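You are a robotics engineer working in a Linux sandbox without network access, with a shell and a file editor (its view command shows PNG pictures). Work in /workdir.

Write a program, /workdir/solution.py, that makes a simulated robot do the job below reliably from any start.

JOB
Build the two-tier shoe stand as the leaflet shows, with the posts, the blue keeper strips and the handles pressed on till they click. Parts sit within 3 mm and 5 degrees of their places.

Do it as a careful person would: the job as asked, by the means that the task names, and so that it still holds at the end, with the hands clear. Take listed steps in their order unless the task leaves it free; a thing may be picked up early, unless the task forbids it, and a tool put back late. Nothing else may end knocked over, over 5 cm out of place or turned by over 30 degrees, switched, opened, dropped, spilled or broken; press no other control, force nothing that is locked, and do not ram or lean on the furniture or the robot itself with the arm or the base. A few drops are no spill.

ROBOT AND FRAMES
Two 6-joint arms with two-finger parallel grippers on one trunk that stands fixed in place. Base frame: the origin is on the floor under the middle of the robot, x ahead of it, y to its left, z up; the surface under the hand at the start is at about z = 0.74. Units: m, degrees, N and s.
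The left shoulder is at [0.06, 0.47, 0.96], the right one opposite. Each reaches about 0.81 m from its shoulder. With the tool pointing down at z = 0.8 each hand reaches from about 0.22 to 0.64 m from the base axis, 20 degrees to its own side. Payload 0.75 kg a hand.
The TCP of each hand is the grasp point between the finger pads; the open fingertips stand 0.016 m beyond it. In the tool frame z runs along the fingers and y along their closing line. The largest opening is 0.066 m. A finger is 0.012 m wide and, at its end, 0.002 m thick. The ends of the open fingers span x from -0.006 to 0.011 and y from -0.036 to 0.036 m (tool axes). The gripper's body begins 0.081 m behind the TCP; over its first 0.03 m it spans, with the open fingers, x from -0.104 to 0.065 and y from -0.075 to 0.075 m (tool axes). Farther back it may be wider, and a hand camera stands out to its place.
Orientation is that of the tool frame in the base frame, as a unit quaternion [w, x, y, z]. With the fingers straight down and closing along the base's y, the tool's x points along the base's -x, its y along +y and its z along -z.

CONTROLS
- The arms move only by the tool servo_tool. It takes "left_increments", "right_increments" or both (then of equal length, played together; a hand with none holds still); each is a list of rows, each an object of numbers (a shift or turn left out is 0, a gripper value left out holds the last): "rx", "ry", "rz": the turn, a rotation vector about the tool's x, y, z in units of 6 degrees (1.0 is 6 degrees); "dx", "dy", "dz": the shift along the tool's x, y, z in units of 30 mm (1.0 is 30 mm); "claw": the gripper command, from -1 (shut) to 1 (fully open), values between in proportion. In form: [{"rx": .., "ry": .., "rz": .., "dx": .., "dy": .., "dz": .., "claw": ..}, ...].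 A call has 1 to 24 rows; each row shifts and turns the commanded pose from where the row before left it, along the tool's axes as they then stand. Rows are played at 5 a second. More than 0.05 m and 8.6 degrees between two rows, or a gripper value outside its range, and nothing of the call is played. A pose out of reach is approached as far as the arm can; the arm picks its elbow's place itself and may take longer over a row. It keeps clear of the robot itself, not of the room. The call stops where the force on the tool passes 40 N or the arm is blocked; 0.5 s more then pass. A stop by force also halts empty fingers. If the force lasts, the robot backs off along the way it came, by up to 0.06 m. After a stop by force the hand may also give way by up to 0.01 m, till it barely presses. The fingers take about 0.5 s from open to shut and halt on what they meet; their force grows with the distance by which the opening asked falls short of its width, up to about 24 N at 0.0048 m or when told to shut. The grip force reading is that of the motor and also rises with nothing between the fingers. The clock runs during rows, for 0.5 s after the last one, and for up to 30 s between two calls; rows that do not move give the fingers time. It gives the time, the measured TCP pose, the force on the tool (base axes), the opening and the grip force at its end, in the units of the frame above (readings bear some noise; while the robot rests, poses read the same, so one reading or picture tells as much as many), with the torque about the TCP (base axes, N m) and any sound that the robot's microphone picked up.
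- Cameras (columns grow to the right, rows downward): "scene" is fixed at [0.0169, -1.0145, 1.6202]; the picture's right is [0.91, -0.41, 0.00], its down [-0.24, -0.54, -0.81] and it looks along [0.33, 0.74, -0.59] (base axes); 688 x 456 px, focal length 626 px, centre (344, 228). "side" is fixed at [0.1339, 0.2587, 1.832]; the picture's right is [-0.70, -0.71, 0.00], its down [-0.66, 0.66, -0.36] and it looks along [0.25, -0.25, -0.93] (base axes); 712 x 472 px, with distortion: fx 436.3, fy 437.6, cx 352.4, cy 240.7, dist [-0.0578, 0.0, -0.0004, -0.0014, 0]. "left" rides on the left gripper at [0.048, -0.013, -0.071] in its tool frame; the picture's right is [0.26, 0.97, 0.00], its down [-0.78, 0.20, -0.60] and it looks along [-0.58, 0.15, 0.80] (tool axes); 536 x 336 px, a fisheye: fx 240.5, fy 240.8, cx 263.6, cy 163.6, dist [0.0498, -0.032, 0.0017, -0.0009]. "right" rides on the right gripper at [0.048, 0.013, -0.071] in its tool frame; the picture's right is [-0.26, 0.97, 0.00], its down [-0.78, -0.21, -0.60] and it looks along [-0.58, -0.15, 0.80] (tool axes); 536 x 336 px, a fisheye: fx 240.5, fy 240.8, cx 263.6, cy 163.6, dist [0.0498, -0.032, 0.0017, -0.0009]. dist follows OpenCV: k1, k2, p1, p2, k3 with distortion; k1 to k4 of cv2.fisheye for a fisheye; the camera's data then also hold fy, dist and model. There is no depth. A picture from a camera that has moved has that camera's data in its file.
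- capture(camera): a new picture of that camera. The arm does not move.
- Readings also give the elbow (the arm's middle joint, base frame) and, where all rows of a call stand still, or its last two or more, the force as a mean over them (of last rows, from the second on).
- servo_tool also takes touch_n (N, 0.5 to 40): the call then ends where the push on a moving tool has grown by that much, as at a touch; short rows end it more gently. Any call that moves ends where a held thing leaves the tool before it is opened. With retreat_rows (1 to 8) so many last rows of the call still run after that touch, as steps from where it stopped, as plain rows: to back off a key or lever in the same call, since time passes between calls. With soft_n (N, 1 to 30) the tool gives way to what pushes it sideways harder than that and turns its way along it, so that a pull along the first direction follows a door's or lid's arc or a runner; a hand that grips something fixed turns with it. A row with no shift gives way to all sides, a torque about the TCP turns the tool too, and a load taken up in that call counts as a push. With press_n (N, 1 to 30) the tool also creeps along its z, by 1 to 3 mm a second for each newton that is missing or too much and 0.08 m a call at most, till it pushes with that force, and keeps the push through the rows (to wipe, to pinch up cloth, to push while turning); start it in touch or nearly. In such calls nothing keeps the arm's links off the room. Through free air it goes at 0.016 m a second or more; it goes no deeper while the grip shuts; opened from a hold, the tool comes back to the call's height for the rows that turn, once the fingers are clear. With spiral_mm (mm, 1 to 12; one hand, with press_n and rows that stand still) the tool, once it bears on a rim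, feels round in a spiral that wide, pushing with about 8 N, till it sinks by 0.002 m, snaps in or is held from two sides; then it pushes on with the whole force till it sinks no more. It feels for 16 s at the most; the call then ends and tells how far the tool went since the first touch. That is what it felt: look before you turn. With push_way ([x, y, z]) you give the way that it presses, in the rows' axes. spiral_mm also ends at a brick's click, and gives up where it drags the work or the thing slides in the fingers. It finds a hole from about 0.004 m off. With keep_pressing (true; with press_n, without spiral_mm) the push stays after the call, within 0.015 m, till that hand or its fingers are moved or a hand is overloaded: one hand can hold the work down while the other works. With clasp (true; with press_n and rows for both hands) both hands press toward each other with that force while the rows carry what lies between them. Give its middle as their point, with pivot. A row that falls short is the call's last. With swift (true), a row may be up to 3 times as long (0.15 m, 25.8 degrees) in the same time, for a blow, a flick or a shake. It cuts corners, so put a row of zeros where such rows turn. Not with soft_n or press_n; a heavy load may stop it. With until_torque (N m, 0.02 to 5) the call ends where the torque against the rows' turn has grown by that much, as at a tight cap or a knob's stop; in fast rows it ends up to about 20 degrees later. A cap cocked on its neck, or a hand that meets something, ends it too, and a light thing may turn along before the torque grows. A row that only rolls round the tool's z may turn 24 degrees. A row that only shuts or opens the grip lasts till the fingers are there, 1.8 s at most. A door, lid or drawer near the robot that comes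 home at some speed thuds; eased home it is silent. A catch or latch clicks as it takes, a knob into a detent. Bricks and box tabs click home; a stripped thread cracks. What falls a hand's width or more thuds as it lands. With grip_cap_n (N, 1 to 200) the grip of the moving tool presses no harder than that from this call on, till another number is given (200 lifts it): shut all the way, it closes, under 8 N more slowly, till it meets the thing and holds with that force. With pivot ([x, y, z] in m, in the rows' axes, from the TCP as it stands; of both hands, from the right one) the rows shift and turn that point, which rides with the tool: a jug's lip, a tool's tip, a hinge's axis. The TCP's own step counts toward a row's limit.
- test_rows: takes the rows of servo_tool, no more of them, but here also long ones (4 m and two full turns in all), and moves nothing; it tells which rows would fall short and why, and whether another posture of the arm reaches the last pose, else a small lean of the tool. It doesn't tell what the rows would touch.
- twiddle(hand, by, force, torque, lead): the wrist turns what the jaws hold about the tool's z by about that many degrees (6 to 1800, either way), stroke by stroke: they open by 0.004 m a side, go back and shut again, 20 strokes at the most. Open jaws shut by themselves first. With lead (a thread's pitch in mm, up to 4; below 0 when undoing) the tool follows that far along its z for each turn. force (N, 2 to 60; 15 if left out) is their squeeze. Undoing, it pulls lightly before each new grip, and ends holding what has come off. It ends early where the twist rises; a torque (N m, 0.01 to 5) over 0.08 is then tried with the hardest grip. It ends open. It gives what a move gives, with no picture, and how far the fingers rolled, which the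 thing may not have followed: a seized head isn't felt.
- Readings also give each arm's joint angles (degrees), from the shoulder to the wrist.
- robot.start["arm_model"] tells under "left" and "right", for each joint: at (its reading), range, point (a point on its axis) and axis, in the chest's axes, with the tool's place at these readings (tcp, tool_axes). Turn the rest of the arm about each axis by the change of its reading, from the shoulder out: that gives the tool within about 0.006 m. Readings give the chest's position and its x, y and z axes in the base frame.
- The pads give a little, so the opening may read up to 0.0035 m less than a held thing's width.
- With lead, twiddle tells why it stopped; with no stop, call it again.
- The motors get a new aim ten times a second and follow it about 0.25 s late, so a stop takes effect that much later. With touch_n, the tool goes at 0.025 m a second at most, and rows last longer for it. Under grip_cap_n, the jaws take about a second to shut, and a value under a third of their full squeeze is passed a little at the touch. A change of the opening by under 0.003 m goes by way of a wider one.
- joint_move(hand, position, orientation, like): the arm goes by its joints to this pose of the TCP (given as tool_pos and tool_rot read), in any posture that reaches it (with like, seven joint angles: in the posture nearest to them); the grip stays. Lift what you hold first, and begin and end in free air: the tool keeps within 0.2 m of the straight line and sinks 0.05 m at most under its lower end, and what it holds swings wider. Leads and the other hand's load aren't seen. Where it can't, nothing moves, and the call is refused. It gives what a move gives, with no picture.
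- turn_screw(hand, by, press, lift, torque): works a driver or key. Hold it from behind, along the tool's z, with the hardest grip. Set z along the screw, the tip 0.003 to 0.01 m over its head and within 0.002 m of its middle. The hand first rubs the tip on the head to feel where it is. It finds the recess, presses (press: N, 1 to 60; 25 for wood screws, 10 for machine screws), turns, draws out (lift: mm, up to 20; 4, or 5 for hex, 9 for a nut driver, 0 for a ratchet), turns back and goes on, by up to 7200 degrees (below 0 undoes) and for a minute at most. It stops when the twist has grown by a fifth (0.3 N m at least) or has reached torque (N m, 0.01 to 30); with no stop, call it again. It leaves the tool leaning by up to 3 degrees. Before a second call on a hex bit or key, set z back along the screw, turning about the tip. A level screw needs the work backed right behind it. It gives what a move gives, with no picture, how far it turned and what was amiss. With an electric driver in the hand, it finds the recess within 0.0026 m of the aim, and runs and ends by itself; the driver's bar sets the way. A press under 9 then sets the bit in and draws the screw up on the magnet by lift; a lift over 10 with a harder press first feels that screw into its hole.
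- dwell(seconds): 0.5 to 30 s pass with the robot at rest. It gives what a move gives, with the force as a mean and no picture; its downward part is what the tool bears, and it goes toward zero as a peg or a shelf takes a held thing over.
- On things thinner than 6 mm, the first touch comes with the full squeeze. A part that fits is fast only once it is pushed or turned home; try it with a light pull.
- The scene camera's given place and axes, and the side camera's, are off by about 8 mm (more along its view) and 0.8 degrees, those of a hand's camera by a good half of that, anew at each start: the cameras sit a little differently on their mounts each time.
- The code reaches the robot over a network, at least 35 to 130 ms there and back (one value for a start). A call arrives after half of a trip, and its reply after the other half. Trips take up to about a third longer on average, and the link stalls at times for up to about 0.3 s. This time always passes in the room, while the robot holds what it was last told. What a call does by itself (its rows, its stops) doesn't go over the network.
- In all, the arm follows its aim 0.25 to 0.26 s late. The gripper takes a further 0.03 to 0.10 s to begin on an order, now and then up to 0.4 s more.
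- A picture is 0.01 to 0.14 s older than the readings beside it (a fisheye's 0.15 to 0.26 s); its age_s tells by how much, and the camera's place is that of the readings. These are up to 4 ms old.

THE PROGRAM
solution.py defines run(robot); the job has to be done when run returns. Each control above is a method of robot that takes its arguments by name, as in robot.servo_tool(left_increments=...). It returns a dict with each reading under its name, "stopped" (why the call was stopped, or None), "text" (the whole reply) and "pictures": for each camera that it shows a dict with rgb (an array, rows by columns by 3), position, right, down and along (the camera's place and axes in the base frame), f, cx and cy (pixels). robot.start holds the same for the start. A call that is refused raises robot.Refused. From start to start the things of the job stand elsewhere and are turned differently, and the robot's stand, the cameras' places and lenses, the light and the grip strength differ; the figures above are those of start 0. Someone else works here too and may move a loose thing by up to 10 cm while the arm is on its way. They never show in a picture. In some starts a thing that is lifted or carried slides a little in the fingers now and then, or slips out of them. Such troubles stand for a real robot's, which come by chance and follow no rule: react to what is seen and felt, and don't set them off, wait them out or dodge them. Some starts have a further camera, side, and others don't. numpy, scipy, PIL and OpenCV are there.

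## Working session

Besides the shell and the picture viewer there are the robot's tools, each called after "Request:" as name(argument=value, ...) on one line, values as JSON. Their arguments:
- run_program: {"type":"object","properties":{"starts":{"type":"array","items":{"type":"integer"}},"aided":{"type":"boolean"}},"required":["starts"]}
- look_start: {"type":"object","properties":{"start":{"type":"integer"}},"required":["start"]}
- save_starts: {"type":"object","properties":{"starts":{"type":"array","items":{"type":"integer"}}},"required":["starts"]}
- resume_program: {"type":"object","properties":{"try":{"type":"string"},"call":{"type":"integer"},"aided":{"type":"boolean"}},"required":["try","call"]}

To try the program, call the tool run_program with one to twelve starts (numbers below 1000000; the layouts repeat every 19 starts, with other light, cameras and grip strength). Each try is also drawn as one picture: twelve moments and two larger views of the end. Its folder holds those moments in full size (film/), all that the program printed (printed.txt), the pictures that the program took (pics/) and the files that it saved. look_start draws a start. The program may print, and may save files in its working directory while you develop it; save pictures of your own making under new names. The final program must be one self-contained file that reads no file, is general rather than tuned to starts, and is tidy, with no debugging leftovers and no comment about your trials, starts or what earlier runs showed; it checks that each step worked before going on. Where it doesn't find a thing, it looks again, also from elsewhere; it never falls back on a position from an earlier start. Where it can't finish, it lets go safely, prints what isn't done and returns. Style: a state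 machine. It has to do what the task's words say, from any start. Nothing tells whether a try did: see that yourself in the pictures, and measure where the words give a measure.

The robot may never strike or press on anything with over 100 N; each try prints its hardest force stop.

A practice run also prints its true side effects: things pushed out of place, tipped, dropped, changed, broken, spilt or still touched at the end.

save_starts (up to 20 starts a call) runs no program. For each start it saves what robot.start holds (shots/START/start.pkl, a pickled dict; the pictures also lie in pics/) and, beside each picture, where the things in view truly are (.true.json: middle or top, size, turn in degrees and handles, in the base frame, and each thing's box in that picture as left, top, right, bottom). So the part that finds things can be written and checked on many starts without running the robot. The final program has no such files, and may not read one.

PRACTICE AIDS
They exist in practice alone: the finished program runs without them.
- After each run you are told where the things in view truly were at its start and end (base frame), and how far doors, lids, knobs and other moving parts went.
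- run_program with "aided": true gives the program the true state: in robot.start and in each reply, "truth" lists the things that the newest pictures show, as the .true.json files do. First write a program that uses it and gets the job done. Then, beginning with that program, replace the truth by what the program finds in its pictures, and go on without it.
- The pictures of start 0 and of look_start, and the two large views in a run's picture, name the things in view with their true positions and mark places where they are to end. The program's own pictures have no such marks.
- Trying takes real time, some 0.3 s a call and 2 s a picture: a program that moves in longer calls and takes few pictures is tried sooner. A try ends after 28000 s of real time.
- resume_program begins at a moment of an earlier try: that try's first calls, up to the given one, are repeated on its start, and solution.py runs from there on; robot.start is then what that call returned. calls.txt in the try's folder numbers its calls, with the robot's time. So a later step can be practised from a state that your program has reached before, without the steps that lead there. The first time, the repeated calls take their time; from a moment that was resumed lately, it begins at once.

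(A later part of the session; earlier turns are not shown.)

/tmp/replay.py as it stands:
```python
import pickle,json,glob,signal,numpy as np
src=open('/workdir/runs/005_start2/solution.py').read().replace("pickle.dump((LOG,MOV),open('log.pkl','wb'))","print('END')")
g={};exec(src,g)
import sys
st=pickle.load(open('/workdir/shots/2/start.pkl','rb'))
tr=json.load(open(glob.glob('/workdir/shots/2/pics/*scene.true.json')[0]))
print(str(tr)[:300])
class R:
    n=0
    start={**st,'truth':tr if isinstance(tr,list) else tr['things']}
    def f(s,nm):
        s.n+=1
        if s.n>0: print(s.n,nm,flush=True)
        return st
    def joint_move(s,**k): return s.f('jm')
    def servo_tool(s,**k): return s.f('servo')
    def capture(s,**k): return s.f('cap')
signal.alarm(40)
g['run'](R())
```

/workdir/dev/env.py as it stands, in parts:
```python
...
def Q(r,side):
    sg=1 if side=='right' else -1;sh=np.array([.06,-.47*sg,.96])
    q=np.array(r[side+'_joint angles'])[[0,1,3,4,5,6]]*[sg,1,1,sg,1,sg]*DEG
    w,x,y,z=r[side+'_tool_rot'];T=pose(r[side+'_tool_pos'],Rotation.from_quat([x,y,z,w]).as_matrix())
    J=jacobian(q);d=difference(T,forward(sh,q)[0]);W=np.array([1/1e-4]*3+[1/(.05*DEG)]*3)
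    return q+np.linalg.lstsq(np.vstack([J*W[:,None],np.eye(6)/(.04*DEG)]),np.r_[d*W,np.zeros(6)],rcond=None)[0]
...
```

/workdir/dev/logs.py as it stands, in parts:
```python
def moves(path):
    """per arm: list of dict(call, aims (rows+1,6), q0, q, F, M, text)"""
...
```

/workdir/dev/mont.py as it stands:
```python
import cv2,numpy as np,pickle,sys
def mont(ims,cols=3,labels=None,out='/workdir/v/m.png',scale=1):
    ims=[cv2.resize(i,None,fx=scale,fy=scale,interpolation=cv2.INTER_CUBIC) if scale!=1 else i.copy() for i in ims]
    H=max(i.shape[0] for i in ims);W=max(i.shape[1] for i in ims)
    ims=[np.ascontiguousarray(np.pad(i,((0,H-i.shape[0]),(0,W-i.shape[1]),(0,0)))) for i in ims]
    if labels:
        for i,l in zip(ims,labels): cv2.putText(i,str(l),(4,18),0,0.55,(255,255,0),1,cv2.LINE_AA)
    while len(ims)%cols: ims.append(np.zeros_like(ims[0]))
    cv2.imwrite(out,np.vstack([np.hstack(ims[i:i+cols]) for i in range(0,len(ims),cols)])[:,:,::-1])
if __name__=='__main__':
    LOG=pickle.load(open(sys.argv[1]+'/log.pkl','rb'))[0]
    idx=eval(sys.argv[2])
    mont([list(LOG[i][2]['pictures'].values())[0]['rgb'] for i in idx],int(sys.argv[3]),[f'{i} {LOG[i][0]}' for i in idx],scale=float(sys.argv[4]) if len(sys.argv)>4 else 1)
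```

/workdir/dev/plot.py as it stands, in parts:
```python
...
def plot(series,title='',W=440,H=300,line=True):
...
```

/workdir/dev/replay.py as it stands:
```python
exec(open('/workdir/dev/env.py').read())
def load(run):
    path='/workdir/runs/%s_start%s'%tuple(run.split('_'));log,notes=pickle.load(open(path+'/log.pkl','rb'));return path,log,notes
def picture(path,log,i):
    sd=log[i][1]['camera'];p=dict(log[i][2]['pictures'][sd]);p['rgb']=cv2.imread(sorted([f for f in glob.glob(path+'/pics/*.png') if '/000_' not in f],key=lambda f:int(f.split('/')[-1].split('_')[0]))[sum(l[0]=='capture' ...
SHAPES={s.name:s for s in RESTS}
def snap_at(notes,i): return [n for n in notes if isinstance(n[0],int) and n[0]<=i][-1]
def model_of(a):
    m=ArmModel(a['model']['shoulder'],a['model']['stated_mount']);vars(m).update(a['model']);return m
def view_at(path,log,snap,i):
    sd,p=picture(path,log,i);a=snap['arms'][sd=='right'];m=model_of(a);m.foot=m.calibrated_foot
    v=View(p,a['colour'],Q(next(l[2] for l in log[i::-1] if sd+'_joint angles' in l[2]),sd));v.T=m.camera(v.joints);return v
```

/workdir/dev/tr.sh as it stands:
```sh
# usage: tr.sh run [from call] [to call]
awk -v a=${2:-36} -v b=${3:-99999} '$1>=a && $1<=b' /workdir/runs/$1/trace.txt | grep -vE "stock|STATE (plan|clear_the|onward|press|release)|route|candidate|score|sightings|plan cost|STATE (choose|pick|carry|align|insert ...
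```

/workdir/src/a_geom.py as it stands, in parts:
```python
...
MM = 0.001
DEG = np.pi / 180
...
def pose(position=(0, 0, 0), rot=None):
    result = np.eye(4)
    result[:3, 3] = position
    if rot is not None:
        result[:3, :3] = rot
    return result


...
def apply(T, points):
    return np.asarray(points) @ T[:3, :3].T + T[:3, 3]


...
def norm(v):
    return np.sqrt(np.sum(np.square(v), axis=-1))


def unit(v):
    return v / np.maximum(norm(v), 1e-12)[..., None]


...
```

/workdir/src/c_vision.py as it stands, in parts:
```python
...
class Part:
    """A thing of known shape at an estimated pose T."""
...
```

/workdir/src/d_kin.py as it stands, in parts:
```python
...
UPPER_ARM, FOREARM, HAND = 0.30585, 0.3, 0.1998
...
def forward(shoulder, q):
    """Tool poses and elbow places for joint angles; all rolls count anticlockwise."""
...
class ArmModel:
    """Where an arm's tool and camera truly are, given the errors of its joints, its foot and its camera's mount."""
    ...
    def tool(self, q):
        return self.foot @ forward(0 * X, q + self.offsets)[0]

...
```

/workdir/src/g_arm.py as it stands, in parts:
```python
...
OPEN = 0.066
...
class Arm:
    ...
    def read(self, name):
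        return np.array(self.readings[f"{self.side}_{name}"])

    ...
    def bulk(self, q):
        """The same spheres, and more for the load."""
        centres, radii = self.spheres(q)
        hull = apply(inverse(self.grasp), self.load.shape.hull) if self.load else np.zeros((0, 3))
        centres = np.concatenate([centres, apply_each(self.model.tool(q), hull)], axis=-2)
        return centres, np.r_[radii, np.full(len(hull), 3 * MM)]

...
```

View /workdir/v/m.png

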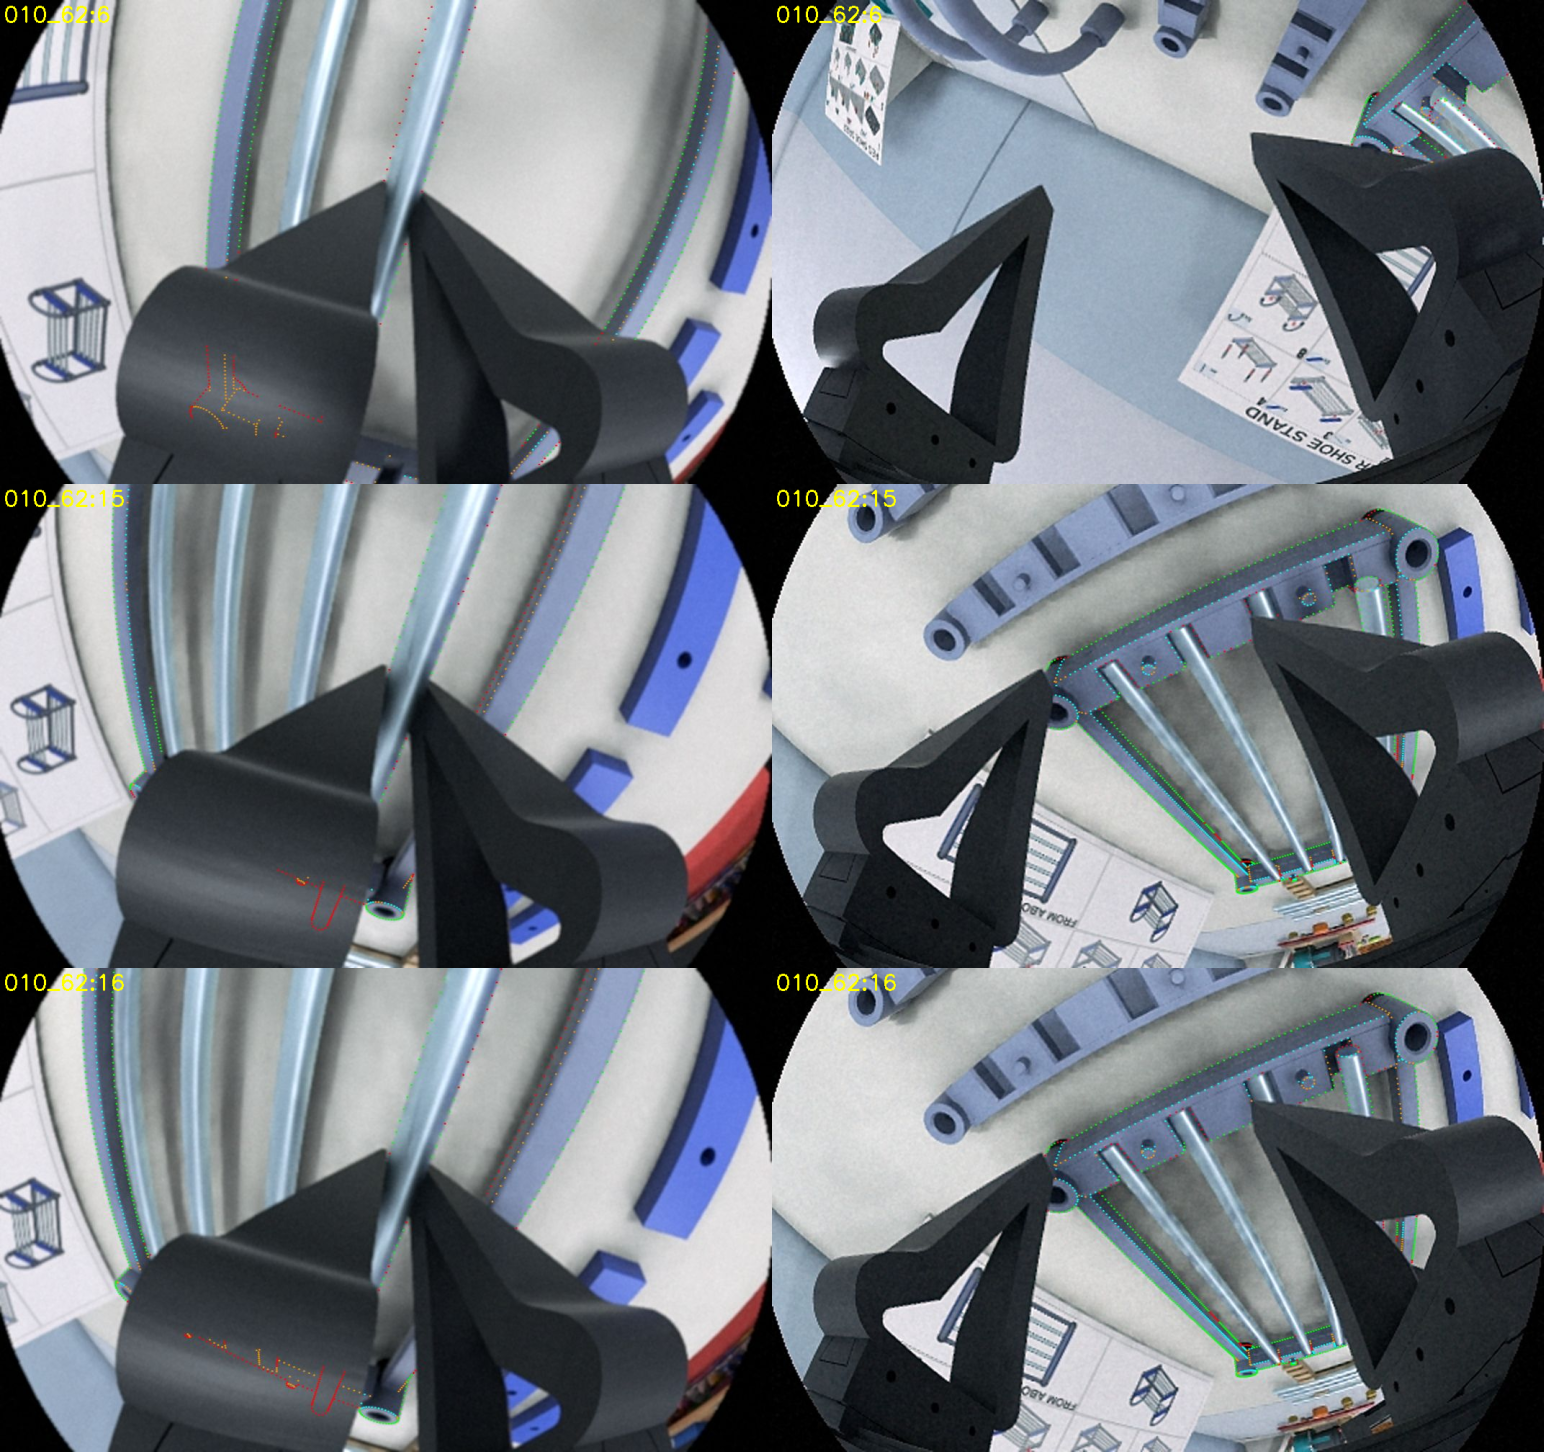

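```bash
cd /workdir; grep -nE "SLOT (near right post|upper right k)" runs/010_start57/trace.txt | head -4; a=$(grep -m1 "SLOT upper right k" runs/010_start57/trace.txt | awk '{print $1}'); sh dev/tr.sh 010_start57 $a $((a+42)) 150; echo; a=$(grep -m1 "SLOT near right post" runs/010_start57/trace.txt | awk '{print $1}'); sh dev/tr.sh 010_start57 $((a+10)) $((a+45)) 150 | grep -v obs;  a=$(grep -m1 "SLOT right side bar" runs/010_start74/trace.txt | awk '{print $1}'); sh dev/tr.sh 010_start74 $a $((a+42)) 150
```

```text
410: 351  583 SLOT near right post
469: 414  681 SLOT near right post
659: 604 1027 SLOT upper right keeper strip
711: 668 1134 SLOT upper right keeper strip
 604 1027 obs 77 frame 309:0.96,168:0.91 bar 0:0.00,156:0.76 bar 117:0.87,42:0.77 rod 66:0.66,106:0.72
 604 1027 pegs [[-0.2, -0.6, 0.0], [-0.5, -0.6, 0.1]]
 604 1027 SLOT upper right keeper strip
 604 1027 stages r(-1,12 l15^) r(-1,12 l15^)
 608 1039 obs 78 strip 113:1.00
 610 1043 reached [0.2 -0.3 0.4]
 611 1044 width 0.0227 [0. 0.1 0.1]
 622 1077 obs 79 frame 253:0.81,56:0.75 bar 144:0.84,0:0.00 strip 88:0.98,82:0.99
 622 1077 pegs [[-0.2, -1.4, 26.8], [-0.2, -1.2, 27.1]]
 625 1079 obs 80 frame 234:0.75,122:0.86 bar 131:0.77,4:1.00 strip 99:0.99,84:0.98
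 625 1079 pegs [[0.4, -0.9, 19.6], [0.4, -0.7, 19.3]]
 626 1082 lowered [-0.3 0. 7.3] [15.5 11.9 2.3]
 629 1083 obs 81 frame 290:0.89,123:0.85 bar 109:0.68,0:0.00 strip 93:0.93,84:0.97
 629 1083 pegs [[-0.9, -0.5, 17.2], [-0.9, -0.7, 17.1]]
 630 1086 lowered [-0.6 -0.4 5.2] [15.2 12.8 2.]
 633 1087 obs 82 frame 262:0.85,120:0.85 bar 104:0.66,1:0.02 strip 96:0.94,85:0.98
 633 1087 pegs [[-0.2, -0.1, 16.6], [-0.2, -0.2, 16.6]]
 634 1090 lowered [0. 0.5 6.9] [15.3 12.3 2.1]
 637 1091 obs 83 frame 293:0.92,122:0.89 bar 97:0.62,5:0.09 strip 94:0.94,82:0.99
 637 1091 pegs [[-0.0, 0.5, 16.2], [-0.0, 0.5, 16.5]]
 638 1094 lowered [-0.4 -0.6 7.5] [16.2 12.3 1.6]
 641 1095 obs 84 frame 287:0.92,127:0.87 bar 99:0.63,1:0.17 strip 92:0.94,80:0.96
 641 1095 pegs [[-1.6, -0.0, 16.6], [-1.6, -0.2, 16.7]]
 642 1097 lowered [-0.3 0.3 6.2] [15.6 12.3 3.]
 645 1099 obs 85 frame 273:0.93,121:0.86 bar 68:0.48,5:0.09 strip 93:0.94,82:0.99
 645 1099 pegs [[-0.4, 1.2, 15.4], [-0.3, 1.0, 15.8]]
 646 1101 lowered [-1.6 0.1 7.] [16. 12.4 2.6]

 368 621 pegs [[-2.1, -1.5, 40.8]]
 371 623 pegs [[0.0, -0.5, 27.0]]
 372 626 lowered [0.2 0.2 11.4] [1.1 2.2 3.]
 375 627 pegs [[2.3, -1.1, 33.7]]
 376 630 lowered [0.4 -0.2 10.5] [2. 1. 4.2]
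 379 632 pegs [[3.0, -0.9, 33.6]]
 380 635 lowered [0.6 -0.5 10.8] [2.1 2. 3.4]
 383 636 pegs [[0.9, 1.1, 33.6]]
 384 639 lowered [-0.1 -0.3 10.1] [2.1 1.9 3.4]
 387 641 pegs [[2.1, -0.9, 32.9]]
 388 644 lowered [1.1 -0. 10.4] [1.5 1.3 2.9]
 391 645 pegs [[1.6, 1.2, 33.5]]
 392 648 lowered [0.9 -0.4 11.4] [1.4 1.4 4.2]
 395 650 pegs [[0.4, 1.3, 33.6]]
 396 653 lowered [0.3 -0.4 11.4] [1.8 1. 3.9]
 350 604 obs 46 frame 307:0.82,87:1.00 post 12:1.00,43:0.93 post 5:1.00,0:0.00 bar 149:0.96,87:0.82
 350 604 pegs [[-0.3, 0.2, -0.9], [-0.2, -0.1, -1.1]]
 350 604 SLOT right side bar
 350 604 stages r(70,14 l0v) r(70,14 l0^)
 355 621 obs 47 bar 104:0.98
 357 624 reached [2. -0.5 3.4]
 358 625 width 0.0231 [2. -0.4 3.5]
 365 636 obs 48 frame 380:0.97,301:0.97 post 115:0.84,0:0.00 post 57:0.97,0:0.00 bar 136:0.91,45:0.80
 365 636 pegs [[0.5, 0.3, 67.1], [0.5, -0.1, 67.2]]
 368 639 obs 49 frame 388:0.99,305:0.97 post 118:0.86,0:0.00 post 57:0.98,0:0.00 bar 154:0.89,47:0.78
 368 639 pegs [[0.2, -0.3, 57.9], [0.3, -0.5, 55.7]]
 369 642 lowered [0.2 0.5 41.] [15.7 13. 4.1]
 372 643 obs 50 frame 389:0.98,287:0.92 post 113:0.84,0:0.00 post 52:0.96,5:1.00 bar 158:0.93,45:0.73
 372 643 pegs [[0.7, 0.7, 53.8], [0.6, 1.2, 53.3]]
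 373 646 lowered [0.9 -0.8 44.6] [14.6 12.9 6.1]
 376 647 obs 51 frame 387:0.98,296:0.95 post 116:0.85,0:0.00 post 56:0.98,0:0.00 bar 162:0.93,39:0.59
 376 647 pegs [[1.8, -0.9, 53.6], [1.8, -0.7, 53.5]]
 377 650 lowered [-0.1 0.6 39.8] [13.9 11.8 2.5]
 380 652 obs 52 frame 379:0.98,279:0.91 post 113:0.83,0:0.00 post 55:0.97,0:0.00 bar 160:0.92,36:0.57
 380 652 pegs [[-0.6, 0.9, 54.5], [-0.7, 1.6, 54.7]]
 381 655 lowered [1.3 -1.2 44.9] [10.9 10.1 3.5]
 384 656 obs 53 frame 379:0.98,263:0.94 post 117:0.86,0:0.00 post 55:0.97,0:0.00 bar 162:0.93,44:0.68
 384 656 pegs [[1.0, -2.2, 53.1], [1.1, -2.4, 53.5]]
 385 659 lowered [0.2 -0.1 40.6] [17.2 12.9 3.6]
 388 660 obs 54 frame 378:0.98,287:0.93 post 112:0.84,0:0.00 post 57:0.97,0:0.00 bar 158:0.92,45:0.66
 388 660 pegs [[0.0, -0.4, 52.9], [-0.0, -0.2, 53.7]]
 389 663 lowered [0.3 -0.9 39.8] [17.2 14.1 3.7]
 392 664 obs 55 frame 377:0.97,290:0.94 post 110:0.83,0:0.00 post 54:0.95,0:0.00 bar 156:0.93,45:0.69
 392 664 pegs [[-0.6, -0.4, 52.6], [-0.6, -0.2, 53.3]]
```

```bash
cd /workdir; export OMP_NUM_THREADS=1 OPENBLAS_NUM_THREADS=1; cat dev/plot.py; cat > /tmp/l.py <<'E'
exec(open('/workdir/dev/env.py').read());exec(open('/workdir/dev/logs.py').read())
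D={}
for p in sorted(glob.glob('/workdir/runs/010_*')):
    m=moves(p)
    for sd in m: D[p[-2:],sd]=m[sd]
pickle.dump(D,open('/tmp/moves.pkl','wb'))
for key,a,b in ((('57','right'),608,640),(('57','right'),371,381),(('74','right'),355,378)):
    for m in D[key]:
        if a<=m['call']<=b: print(m['call'],m['state'],len(m['aims'])-1,'q',np.round(m['q']/DEG),'dq',np.round((m['q']-m['q0'])/DEG,2),'lag',np.round((m['q']-m['aims'][-1])/DEG,2),m['F'])
E
python3 /tmp/l.py | sed 's/  */ /g'
```

```text
import numpy as np,cv2
COL=[(200,0,0),(0,140,0),(0,0,220),(200,120,0),(160,0,160),(0,150,150),(0,0,0),(120,120,120)]
def plot(series,title='',W=440,H=300,line=True):
    im=np.full((H,W,3),255,np.uint8)
    xs=np.concatenate([s[0] for s in series]);ys=np.concatenate([s[1] for s in series])
    x0,x1,y0,y1=xs.min(),xs.max()+1e-9,ys.min(),ys.max()+1e-9
    f=lambda x,y:(int(45+(x-x0)/(x1-x0)*(W-55)),int(H-20-(y-y0)/(y1-y0)*(H-40)))
    for t in np.linspace(0,1,5):
        y=y0+t*(y1-y0);x=x0+t*(x1-x0)
        cv2.line(im,f(x0,y),f(x1,y),(225,225,225));cv2.putText(im,'%.3g'%y,(1,f(x0,y)[1]+4),0,0.36,(0,0,0),1,cv2.LINE_AA)
        cv2.line(im,f(x,y0),f(x,y1),(225,225,225));cv2.putText(im,'%.3g'%x,(f(x,y0)[0]-18,H-5),0,0.36,(0,0,0),1,cv2.LINE_AA)
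    for k,(x,y) in enumerate(series):
        P=[f(a,b) for a,b in zip(x,y)]
        for i,p in enumerate(P):
            cv2.circle(im,p,2,COL[k%8],-1)
            if i and line: cv2.line(im,P[i-1],p,COL[k%8],1,cv2.LINE_AA)
    cv2.putText(im,title,(50,13),0,0.45,(0,0,0),1,cv2.LINE_AA)
    return im
609 pick 3 q [ 56. 28. 102. 15. 40. 138.] dq [-0. 0.04 0.02 0.09 0. -0.09] lag [-0.01 1.35 0.34 0.1 0.03 -0.12] [ 1.7 2.2 -0.7]
610 pick 8 q [ 57. 36. 99. 16. 35. 137.] dq [ 1.08 7.95 -2.55 1.61 -5.32 -1.28] lag [-0.16 0.13 0.91 -0.17 -0.02 0.18] [-3. -6.3 3.8]
611 pick 3 q [ 57. 36. 99. 16. 35. 137.] dq [ 0.01 0.07 -0.06 0.15 -0.02 -0.16] lag [ 0.01 1.42 0.27 0.16 0.01 -0.19] [ 1.9 2.5 -1.7]
612 pick 7 q [ 57. 31. 99. 14. 41. 139.] dq [ 0.13 -5.75 -0.38 -2.31 5.84 2.66] lag [-0.04 2.37 0.73 -0.23 -0.21 0.13] [ 0.3 -1.5 -5.4]
613 carry 24 q [ 52. 24. 39. 7. 107. 90.] dq [ -4.61 -6.61 -60.13 -7.22 65.77 -48.98] lag [0.16 0.34 0.12 0.11 0.14 0.29] [-0.9 -2.2 0.3]
614 carry 24 q [ 44. 36. 35. -2. 99. -56.] dq [ -7.96 12.19 -3.79 -8.43 -7.62 -146.6 ] lag [ 0.1 0.35 0.82 0.23 -0.11 -0. ] [-11.7 -10.3 -7.2]
615 carry 18 q [ 39. 44. 40. -6. 86. -144.] dq [ -5.64 8.14 5.34 -4.84 -12.87 -87.99] lag [ 0.1 0.3 0.22 0.12 0.17 -0.25] [1.9 1.6 3.4]
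616 carry 1 q [ 39. 44. 41. -6. 86. -144.] dq [-0.01 -0.01 0.1 -0. -0.09 -0. ] lag [ 0.09 0.29 0.32 0.11 0.07 -0.25] [2.3 3.4 3.5]
623 align 4 q [ 39. 44. 43. -7. 83. -144.] dq [ 0.08 -0.59 2.64 -0.3 -2.52 0.43] lag [-0.18 3.07 -0.64 0.11 0.77 -0.16] [15.8 11.8 2.4]
626 insert 8 q [ 39. 44. 46. -7. 81. -143.] dq [ 0.04 -0.4 3.07 0.06 -2.87 0.35] lag [-0.15 2.68 -0.14 0.29 0.4 -0.26] [15.5 11.9 2.3]
627 insert 4 q [ 39. 45. 43. -7. 84. -144.] dq [ 0.04 0.78 -3.4 -0.14 3.21 -0.68] lag [-0.12 0.21 1.23 0.04 -0.47 -0.03] [-14.6 -11.3 -4.8]
630 insert 7 q [ 39. 44. 46. -7. 80. -143.] dq [ 0.03 -0.63 3.54 -0.22 -3.37 0.69] lag [ 0.2 2.41 0.82 -0.01 -0.31 -0.08] [15.2 12.8 2. ]
631 insert 4 q [ 39. 45. 43. -7. 84. -144.] dq [-0.07 0.86 -3.82 0.39 3.37 -0.49] lag [ 0.12 -0.05 1.88 -0.05 -1.07 0.35] [-14.7 -11.1 -4.2]
634 insert 7 q [ 39. 45. 45. -7. 82. -143.] dq [ 0.12 -0.1 2.1 -0.31 -2.09 0.39] lag [-0.15 2.96 -0.57 0.31 0.73 -0.4 ] [15.3 12.3 2.1]
635 insert 4 q [ 39. 46. 41. -7. 85. -144.] dq [ 0.04 0.83 -3.44 -0.1 3.14 -0.31] lag [-0.12 0.44 0.91 0.1 -0.28 0.23] [-13.8 -11.7 -3.8]
638 insert 7 q [ 39. 44. 45. -8. 81. -143.] dq [ 0.04 -1.26 4.15 -0.38 -3.42 0.43] lag [-0.11 2.66 -0.12 0.2 0.45 -0.36] [16.2 12.3 1.6]
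639 insert 4 q [ 39. 45. 42. -7. 85. -144.] dq [ 0.04 0.81 -3.36 0.28 3.15 -0.53] lag [-0.08 0.14 1.4 0.05 -0.53 0.08] [-13.7 -12. -3.8]
372 insert 8 q [ 45. 22. 98. -18. 37. -143.] dq [-0.29 1.37 1.13 -0.33 -2.68 0.41] lag [ 0.11 -0.12 -0.4 0.58 0.83 -0.62] [1.1 2.2 3. ]
373 insert 4 q [ 45. 20. 97. -17. 40. -145.] dq [ 0.03 -2.01 -1.44 0.93 3.24 -1.11] lag [ 0.12 2.06 0.58 -0.59 0.26 0.71] [-1.6 -0.8 -7. ]
376 insert 10 q [ 45. 22. 98. -18. 37. -143.] dq [-0.02 2.09 1.47 -0.9 -3.22 1.23] lag [ 0.11 -0.08 -0.25 0.31 0.61 -0.31] [2. 1. 4.2]
377 insert 4 q [ 45. 20. 97. -17. 40. -144.] dq [ 0.06 -2.14 -1.43 0.91 3.29 -1.11] lag [ 0.15 1.97 0.74 -0.83 0.1 0.99] [-0.2 -0.8 -6.3]
380 insert 10 q [ 45. 22. 97. -17. 38. -144.] dq [-0.12 2.34 0.73 -0.01 -2.29 0.08] lag [ 0.11 -0.1 -0.25 0.08 0.65 -0.3 ] [2.1 2. 3.4]
381 insert 4 q [ 45. 20. 96. -16. 41. -146.] dq [ 0.02 -2.18 -1.27 1.49 2.95 -1.41] lag [ 0.12 1.9 0.92 -0.34 -0.22 0.54] [-0.7 -0.7 -6.1]
356 pick 3 q [ 26. 41. 76. 4. 65. -154.] dq [-0.02 0.02 0.02 -0.03 -0.01 0.06] lag [-0.02 1.65 0.34 -0.03 0.02 0.06] [ 4.2 1.3 -1. ]
357 pick 8 q [ 26. 46. 77. 4. 60. -154.] dq [-0.1 5.23 0.57 0.34 -5.92 -0.19] lag [ 0.05 0.01 -0.34 -0.39 0.49 0.17] [-0.1 0.5 10.1]
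358 pick 3 q [ 26. 46. 77. 4. 60. -154.] dq [ 0.01 -0.01 -0. 0.01 0. 0.11] lag [0.01 1.62 0.32 0.01 0.03 0.11] [1.2 0.2 1.9]
359 pick 7 q [ 26. 41. 76. 4. 65. -154.] dq [-0. -4.9 -0.98 0.01 5.3 0.11] lag [ 0.12 2.73 0.58 -0.16 -0.31 0.25] [ 1.6 1.2 -4.7]
360 carry 14 q [ 38. 45. 34. 4. 103. -150.] dq [ 11.76 4. -41.78 -0.44 38.32 4.2 ] lag [-0.17 0.15 1.42 0.02 -0.49 -0.05] [-16.3 -12. -5.9]
361 carry 1 q [ 38. 45. 33. 4. 103. -150.] dq [ 0. 0.27 -0.53 -0. 0.28 -0.04] lag [-0.17 0.42 0.89 0.02 -0.21 -0.08] [-15.7 -11.9 -6.3]
366 align 4 q [ 38. 43. 39. 4. 99. -150.] dq [ 0.06 -2. 5.9 -0.24 -4.48 0.1 ] lag [-0.23 2.48 0.4 0.25 -0.18 -0.33] [17.7 13.9 5.5]
369 insert 9 q [ 38. 43. 42. 3. 96. -150.] dq [ 0.11 -0.05 3.1 -0.12 -2.78 0.07] lag [-0.06 2.89 -0.63 0.02 0.63 -0.25] [15.7 13. 4.1]
370 insert 4 q [ 38. 45. 37. 4. 100. -150.] dq [-0.09 1.42 -5.1 0.25 4.08 0.07] lag [ 0.1 0.29 1.26 -0.05 -0.83 -0.12] [-16.9 -12.1 -6.2]
373 insert 8 q [ 38. 43. 43. 3. 96. -150.] dq [-0. -2. 5.61 -0.4 -4.38 -0.03] lag [ 0.14 2.29 -0.1 -0.09 0.2 -0.06] [14.6 12.9 6.1]
374 insert 4 q [ 38. 45. 37. 4. 101. -150.] dq [-0.18 2.19 -6.11 0.42 4.89 -0.26] lag [-0.06 0.46 0.77 0.01 -0.44 0.02] [-17.2 -12. -6.5]
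377 insert 8 q [ 38. 43. 42. 3. 96. -150.] dq [ 0.37 -1.69 5.91 -0.42 -4.72 0.14] lag [-0.12 2.66 0.07 0.01 0.02 -0.31] [13.9 11.8 2.5]
378 insert 4 q [ 38. 45. 36. 3. 101. -150.] dq [ 0.01 1.89 -6.4 0.12 5.3 0.13] lag [-0.12 0.47 0.74 -0.17 -0.26 -0.1 ] [-15. -12.6 -5.9]
```

```bash
cd /workdir; export OMP_NUM_THREADS=1 OPENBLAS_NUM_THREADS=1; cat > /tmp/l2.py <<'E'
exec(open('/workdir/dev/env.py').read());D=pickle.load(open('/tmp/moves.pkl','rb'))
def arms_(q):
    T,e=forward(0*X,q);w=apply(T,-HAND*Z);h=unit(w*(1,1,0));return e@h,w@h,T[:3,3]@h
ims=[]
for j,sg in ((1,-1),(1,1),(2,-1),(2,1),(4,-1),(4,1)):
    S=[]
    for st in sorted({k[0] for k in D}):
        P=[]
        for sd in ('left','right'):
            for m in D[st,sd]:
                if m['odd'] or m['name']!='servo_tool' or m['state'] in('press','insert') or len(m['aims'])<5 or len(m['aims'])==25: continue
                last=m['aims'][-1,j]-m['aims'][-3,j]
                if sg*last>0.1*DEG and sg*(m['q']-m['q0'])[j]>1*DEG:
                    e,w,t=arms_(m['q']);P.append(((.3*e+.45*w+.25*t) if j==1 else (.6*w+.4*t-e) if j==2 else t-w,(m['q']-m['aims'][-1])[j]/DEG))
        S.append(np.array(P).T)
    ims.append(plot(S,f'j{j+1} {sg}',W=520,H=330,line=False))
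cv2.imwrite('v/m.png',np.vstack([np.hstack(ims[0::2]),np.hstack(ims[1::2])]))
E
python3 /tmp/l2.py
```

```text
(no output)
```

View /workdir/v/m.png

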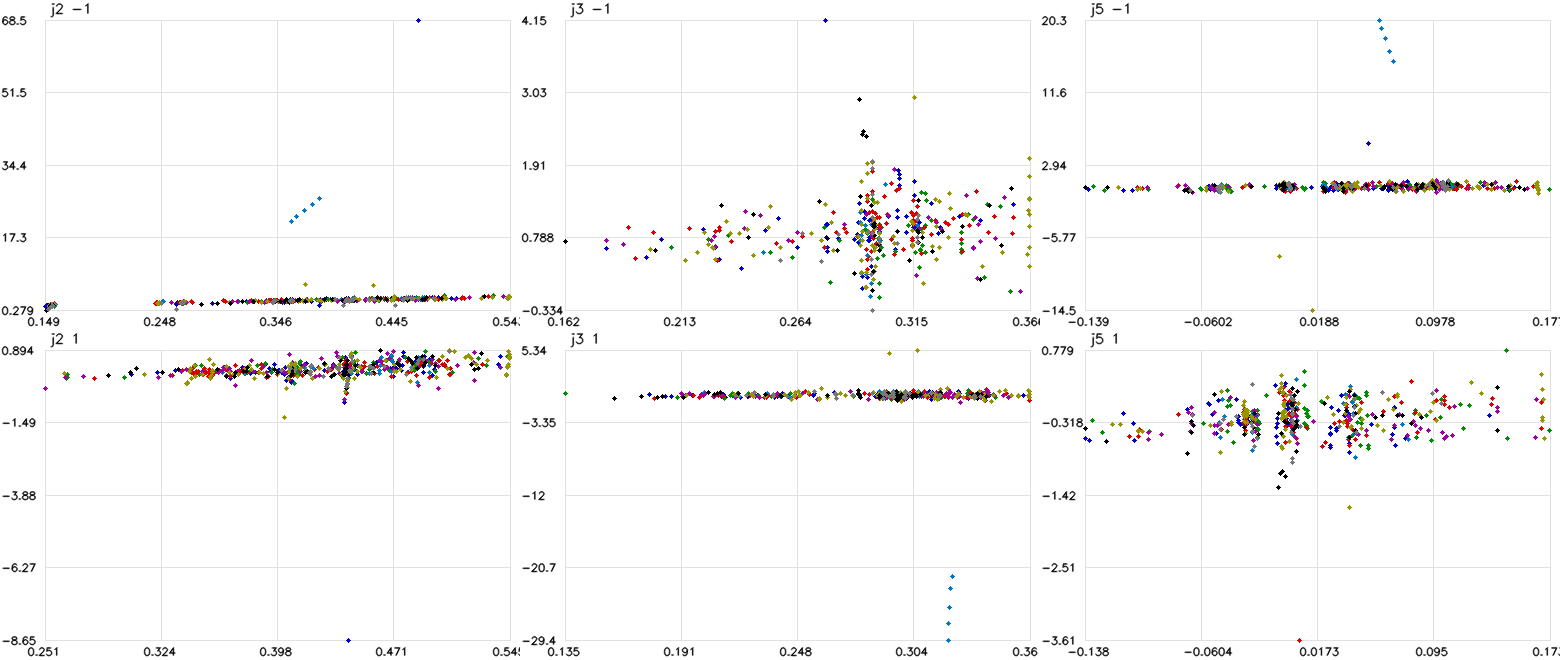

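```bash
cd /workdir; export OMP_NUM_THREADS=1 OPENBLAS_NUM_THREADS=1; cat > /tmp/l3.py <<'E'
exec(open('/workdir/dev/env.py').read());D=pickle.load(open('/tmp/moves.pkl','rb'))
import collections;C=collections.Counter()
for k,M in D.items():
    n=0
    for m in M:
        t=m['text'].split('\n')[0];C[re.sub(r'[-\d.]+','#',t)[:230]]+=1
        if abs(m['q']-m['aims'][-1]).max()>4.3*DEG and n<5: n+=1;print(k,m['call'],m['name'],m['state'],len(m['aims']),'q',np.round(m['q']/DEG),'lag',np.round((m['q']-m['aims'][-1])/DEG,1),m['F'],t[:200])
for t,n in C.most_common(12): print(n,t)
print(D['57','right'][30]['text'][:900])
E
python3 /tmp/l3.py | sed 's/  */ /g'
```

```text
('57', 'left') 365 servo_tool carry 9 q [-80. 44. 78. 68. 59. 57.] lag [-4.3 -8.7 4.2 -5.2 5.6 4.9] [-3.1 11.5 3.7] time_s: 620.7
('57', 'left') 366 joint_move carry 2 q [-80. 44. 78. 68. 59. 57.] lag [-4.3 -8.6 4.1 -5.2 5.5 4.9] [-0.7 3.6 0.3] time_s: 621.4
('57', 'left') 433 servo_tool pick 25 q [-77. 50. 76. 71. 55. 54.] lag [-48.8 56.1 -20.4 55.9 -40.3 32.7] [ 5.1 -13.4 -5.9] time_s: 708.9
('57', 'left') 434 servo_tool pick 10 q [-72. 47. 60. 51. 73. 57.] lag [-60.1 68.5 -49.4 52.1 -26.3 46.4] [-12.9 13.2 -0.2] time_s: 711.3
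('61', 'right') 180 servo_tool look_again 25 q [51. 34. 51. 6. 94. 57.] lag [-1.9 -3.1 6. 1.3 -4.4 -7.8] [ -9.5 -12.6 -5.5] time_s: 316.3
('61', 'right') 181 servo_tool look_again 6 q [51. 34. 50. 6. 94. 57.] lag [ -2.7 -4.7 8.4 2. -6.4 -11.5] [ -8.2 -10.1 -4.5] time_s: 317.9
('61', 'right') 185 servo_tool look_again 25 q [45. 30. 54. 8. 93. 69.] lag [ -3.5 0.2 4.4 3.5 -4.2 -11.9] [-2.9 -1. -6. ] time_s: 324.6
('61', 'right') 186 servo_tool look_again 17 q [ 39. 29. 50. 7. 99. 116.] lag [ -3.9 2.2 1.8 3.4 -3.6 -11.9] [-1.7 -1.2 -6.2] time_s: 328.4
('62', 'right') 168 servo_tool look_again 25 q [52. 36. 48. 1. 92. 36.] lag [ -2. -2. 4.9 -0.1 -4.1 -18.7] [-1.6 -3.7 0.7] time_s: 290.9
('62', 'right') 169 servo_tool look_again 14 q [52. 36. 48. 1. 93. 39.] lag [ -3.1 -3.6 7.8 -0.2 -6.5 -28.6] [-6. -7.6 -3.4] time_s: 294.2
('62', 'right') 173 servo_tool look_again 25 q [ 33. 26. 63. 22. 77. -34.] lag [ -7. 16.6 -20.1 10.1 12.2 -31.9] [14. 9.1 3.2] time_s: 301.0
('62', 'right') 174 servo_tool look_again 8 q [ 22. 17. 83. 36. 63. -68.] lag [-10.5 23.6 -25.5 17.3 18.1 -38.3] [12.2 5.1 0.9] time_s: 303.0
('62', 'right') 194 servo_tool look_again 25 q [52. 36. 47. 1. 93. 41.] lag [ -2.1 -2.1 4.8 0.1 -4.2 -19.2] [ -6.9 -10.1 -4. ] time_s: 338.7
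('73', 'right') 691 servo_tool look_again 25 q [53. 34. 51. -4. 93. 42.] lag [ -4.1 -5. 9.1 0.5 -7.2 -24.7] [ -0.9 -11.4 4.6] time_s: 1249.8
('73', 'right') 695 servo_tool look_again 25 q [53. 34. 51. -4. 93. 42.] lag [ -3.7 8.9 12.5 -13. -14.8 -41.2] [ -1.6 -11.9 4.6] time_s: 1251.9
('73', 'right') 696 servo_tool look_again 25 q [53. 34. 51. -4. 93. 42.] lag [ 6.8 4.7 10.6 0.5 -16.1 -83.9] [ -1.7 -11.9 4.6] time_s: 1252.6
('73', 'right') 697 servo_tool look_again 14 q [53. 33. 54. -3. 88. 42.] lag [ 6.7 6.1 5.3 0.9 -14.5 -84.2] [ 2.4 -4.6 16.4] time_s: 1255.8
('73', 'right') 701 servo_tool look_again 25 q [54. 33. 57. -3. 87. 39.] lag [ 0.9 0. 13.2 0.2 -11.2 -3.2] [0.1 0.3 2.8] time_s: 1257.7
('75', 'left') 133 servo_tool carry 24 q [ -40. 44. 60. 1. 60. -120.] lag [ 3.2 -5.9 -2.3 -0.6 12.8 14.3] [ 5.5 -3.5 -0.1] time_s: 240.9
3614 time_s: #
time_s: 196.2
left_tool_pos: [0.54, 0.0442, 0.8185]
left_tool_rot: [0.261, 0.664, 0.693, 0.102]
left_contact_force: [3.9, -3.2, -3.4]
left_moment: [-0.02, -0.05, 0.0]
left_grip_width: 0.0086
left_finger_force: 33.1
left_joint angles: [45.3, 49.7, 0.0, 64.3, -20.2, 37.3, -29.3]
left_elbow: [0.2481, 0.2799, 1.109]
right_tool_pos: [0.3569, -0.0407, 0.9987]
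right_tool_rot: [-0.03, 0.088, 0.996, -0.014]
right_contact_force: [-5.1, -7.7, -3.5]
right_moment: [0.09, 0.04, 0.02]
right_grip_width: 0.0659
right_finger_force: 0.0
right_joint angles: [54.5, 39.2, 0.0, 42.5, 2.2, 101.4, 65.0]
right_elbow: [0.197, -0.2779, 1.155]
chest position: [-0.0003, -0.0, 0.96]
chest axes: [[1.0, 0.0, 0.0], [0.0, 1.0, 0.0], [0.0, 0.0, 1.0]]
```

```bash
cd /workdir; export OMP_NUM_THREADS=1 OPENBLAS_NUM_THREADS=1; cat > /tmp/l4.py <<'E'
exec(open('/workdir/dev/replay.py').read())
import collections;C=collections.defaultdict(list)
for p in sorted(glob.glob('/workdir/runs/%s_*'%sys.argv[1])):
    log,notes=pickle.load(open(p+'/log.pkl','rb'))
    for i,l in enumerate(log):
        if i==0 or l[0]=='capture': continue
        t=l[2].get('refused') or ' | '.join(x for x in l[2]['text'].split('\n') if not re.match('time_s|left_|right_|chest|heard',x))
        if t: C[l[0]+': '+re.sub(r'[-\d.]+','#',t)[:330]].append(f'{p.split("start")[1]}:{i}')
for t,n in C.items(): print(len(n),n[:14],t)
E
python3 /tmp/l4.py 010
```

```text
1025 ['57:3', '57:29', '57:32', '57:35', '57:38', '57:41', '57:44', '57:47', '57:50', '57:63', '57:85', '57:90', '57:95', '57:96'] servo_tool: right joints allow a turn about the tool's z of: [#, #]
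1408 ['57:5', '57:8', '57:11', '57:14', '57:17', '57:20', '57:23', '57:26', '57:53', '57:56', '57:57', '57:58', '57:59', '57:60'] servo_tool: left joints allow a turn about the tool's z of: [#, #]
1 ['57:365'] servo_tool: left hand out of reach, approached as far as the arm can: row # (row #: the arm would meet the robot's body; short by # m and # degrees) | left joints allow a turn about the tool's z of: [#, #]
1 ['57:366'] joint_move: stops so far: # | stopped (left hand): the arm was blocked (hand on the robot's body); the commanded pose is now the measured one
174 ['57:369', '57:372', '57:373', '57:376', '57:377', '57:380', '57:381', '57:384', '57:385', '57:388', '57:389', '57:392', '57:393', '57:396'] servo_tool: right joints allow a turn about the tool's z of: [#, #] | stops so far: #
120 ['57:399', '57:400', '57:403', '57:406', '57:409', '57:412', '57:417', '57:418', '57:434', '57:447', '57:451', '57:452', '57:453', '57:459'] servo_tool: left joints allow a turn about the tool's z of: [#, #] | stops so far: #
73 ['57:401', '57:404', '57:407', '57:410', '57:413', '57:416', '57:419', '57:435', '57:437', '57:446', '57:448', '57:458', '57:461', '57:464'] joint_move: stops so far: #
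1 ['57:433'] servo_tool: left hand out of reach, approached as far as the arm can: row # (row #: the arm would meet the robot's body; short by # m and # degrees) | left joints allow a turn about the tool's z of: [#, #] | stops so far: #
9 ['61:182', '62:170', '62:196', '62:222', '62:251', '62:277', '73:685', '73:692', '73:698'] joint_move: it found no way there; nothing moved
4 ['73:690', '73:691', '73:697', '73:702'] servo_tool: right joints allow a turn about the tool's z of: [#, #] | the left wrist leant on something, up to # N
2 ['73:693', '73:699'] dwell: the left wrist leant on something, up to # N
3 ['73:695', '73:696', '73:701'] servo_tool: right hand out of reach, approached as far as the arm can: row # (row #: the arm would meet the other arm; short by # m and # degrees) | right joints allow a turn about the tool's z of: [#, #] | the left wrist leant on something, up to # N
2 ['75:59', '75:133'] servo_tool: left joints allow a turn about the tool's z of: [#, #] | stopped in row # (left hand): the held thing left the tool; the commanded pose is now the measured one
```

```bash
cd /workdir; export OMP_NUM_THREADS=1 OPENBLAS_NUM_THREADS=1; cat >> dev/replay.py <<'E'
class FA(Arm):
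    def __init__(s,side,a=None,parts=None):
        s.side=side;s.sign=1 if side=='left' else -1;s.shoulder=np.array([.06,.47*s.sign,.96]);s.model=model_of(a) if a else ArmModel(s.shoulder,pose());s.opening=a['opening'] if a else OPEN
        s.load=parts[a['load']] if a and a['load'] is not None else None;s.grasp=a and a['grasp']
def reading(log,i): return next(l[2] for l in log[i::-1] if 'left_joint angles' in l[2])
E
cat > /tmp/l5.py <<'E'
exec(open('/workdir/dev/replay.py').read());D=pickle.load(open('/tmp/moves.pkl','rb'))
for run,ii in (('010_62',(162,163,164,165,166,167,168,169)),('010_61',(179,180)),('010_73',(679,683,684,690,691))):
    path,log,notes=load(run)
    for i in ii:
        snap=snap_at(notes,i)[2];parts=[Part(SHAPES[n],T) for n,T in snap['parts']];A=[FA(sd,a,parts) for sd,a in zip(('left','right'),snap['arms'])]
        q=[Q(reading(log,i),a.side) for a in A];(a,ra),(b,rb)=[x.bulk(y) for x,y in zip(A,q)]
        G=norm(a[:,None]-b)-ra[:,None]-rb;k=np.unravel_index(G.argmin(),G.shape)
        print(run,i,log[i][0],list(log[i][1])[0][:5],np.round(q[0]/DEG),np.round(q[1]/DEG),round(G.min()/MM),list(map(int,k)),np.round(A[1].model.tool(q[1])[:3,3],2),re.findall('up to (.*) N',log[i][2].get('text','')))
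E
python3 /tmp/l5.py | sed 's/  */ /g'
```

```text
010_62 162 capture camer [ -53. 51. 64. 17. 56. -146.] [ 35. 46. 63. 3. 64. -37.] 50 [43, 1] [ 0.52 -0.14 0.83] []
010_62 163 servo_tool left_ [ -53. 48. 63. 17. 59. -145.] [ 35. 46. 63. 3. 63. -37.] 36 [43, 7] [ 0.52 -0.14 0.83] []
010_62 164 servo_tool right [ -53. 48. 63. 17. 59. -145.] [ 45. 27. 64. 1. 78. -33.] 56 [32, 35] [ 0.43 -0.09 1. ] []
010_62 165 joint_move hand [ -53. 48. 63. 17. 59. -145.] [ 45. 27. 64. 1. 78. -32.] 56 [32, 35] [ 0.43 -0.09 1. ] []
010_62 166 capture camer [ -53. 48. 63. 17. 59. -145.] [ 45. 27. 64. 1. 78. -32.] 56 [32, 35] [ 0.43 -0.09 1. ] []
010_62 167 servo_tool right [ -53. 48. 63. 17. 60. -145.] [51. 35. 50. 1. 91. 29.] -3 [32, 8] [ 0.39 -0.05 1. ] []
010_62 168 servo_tool right [ -53. 48. 63. 17. 60. -145.] [52. 36. 48. 1. 92. 36.] -8 [32, 8] [ 0.38 -0.05 1. ] []
010_62 169 servo_tool right [ -53. 48. 63. 17. 60. -145.] [52. 36. 48. 1. 93. 39.] -9 [32, 8] [ 0.38 -0.05 1. ] []
010_61 179 servo_tool right [-52. 57. 47. 27. 61. 110.] [48. 28. 59. 8. 87. 45.] 1 [32, 4] [ 0.38 -0.06 1.01] []
010_61 180 servo_tool right [-52. 57. 47. 27. 61. 110.] [51. 34. 51. 6. 94. 57.] -13 [32, 6] [ 0.37 -0.04 1.01] []
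010_73 679 servo_tool left_ [-52. 43. 54. 28. 46. 30.] [20. 37. 57. 21. 80. 56.] 43 [43, 13] [ 0.56 -0.21 0.97] []
010_73 683 servo_tool right [-52. 43. 54. 28. 46. 31.] [ 45. 22. 71. -1. 73. -33.] -3 [34, 8] [ 0.43 -0.11 1.01] []
010_73 684 servo_tool right [-52. 43. 54. 28. 46. 31.] [ 46. 26. 66. -3. 77. -33.] -15 [35, 30] [ 0.43 -0.09 1. ] []
010_73 690 servo_tool right [-50. 43. 54. 28. 46. 31.] [53. 34. 51. -4. 93. 42.] -20 [32, 27] [ 0.39 -0.05 1. ] ['13']
010_73 691 servo_tool right [-50. 43. 54. 28. 46. 31.] [53. 34. 51. -4. 93. 42.] -21 [32, 27] [ 0.39 -0.05 1. ] ['13']
```

```bash
cd /workdir; sh dev/tr.sh 010_start75 53 84 150 | grep -v pegs; echo ...;  sh dev/tr.sh 010_start75 128 166 150;  grep -E "candidate rod" runs/010_start58/trace.txt | head -12 | cut -c1-90; grep -E "stock rod|known" runs/010_start58/trace.txt | head -3
```

```text
 55 104 obs 1 rod 138:0.93
 57 108 reached [0.8 -0.2 0.3]
 58 109 width 0.0089 [0.9 0.1 0.2]
 59 111 STATE recover
 62 116 STATE look_again
 77 140 known 21
 77 140 SLOT lower rod 1
 77 140 stages l(-0,1 l15^) l(-0,1 l33^)
 80 148 obs 2 rod 128:0.85
 82 151 reached [-0.2 0.5 -0.]
 83 152 width 0.0089 [-0.5 0.3 -0.4]
...
 128 230 obs 10 rod 135:0.90
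 130 233 reached [0.3 -0.3 0.1]
 131 235 width 0.0089 [0.2 -0.6 0.1]
 133 241 STATE recover
 136 246 STATE look_again
 151 272 known 21
 151 272 SLOT lower rod 3
 151 272 stages l(-0,1 l15^) l(-0,1 l21^)
 154 281 obs 11 rod 132:0.89
 156 284 reached [0.2 -1. 0.7]
 157 286 width 0.0089 [0.2 -1.2 0.8]
 164 298 obs 12 frame 123:0.66,68:0.76 rod 39:0.61,19:0.73
 164 298 pegs [[-3.0, 0.3, 29.4], [-2.5, 0.3, 28.1]]
  52   80 candidate rod [467. 344. 757.] [[627.27, 904.0, 0.92]]
  52   80 candidate rod [467. 312. 757.] [[606.65, 853.0, 0.89]]
  52   80 candidate rod [ 919. -541.  757.] [[52.26, 209.0, 0.47]]
  52   80 candidate rod [468. 281. 757.] [[658.6, 879.0, 0.94]]
  52   80 candidate rod [466. 375. 757.] [[534.11, 790.0, 0.87]]
  52   80 candidate rod [466. 406. 757.] [[475.77, 732.0, 0.83]]
  52   80 candidate rod [463. 468. 757.] [[471.29, 744.0, 0.87]]
  52   80 candidate rod [464. 437. 757.] [[473.27, 768.0, 0.84]]
 473  849 candidate rod [ 914. -342.  758.] [[85.36, 163.0, 0.47]]
 473  849 stock rod 74 0.41
 473  849 known 21
 490  879 stock rod 161 0.47
```

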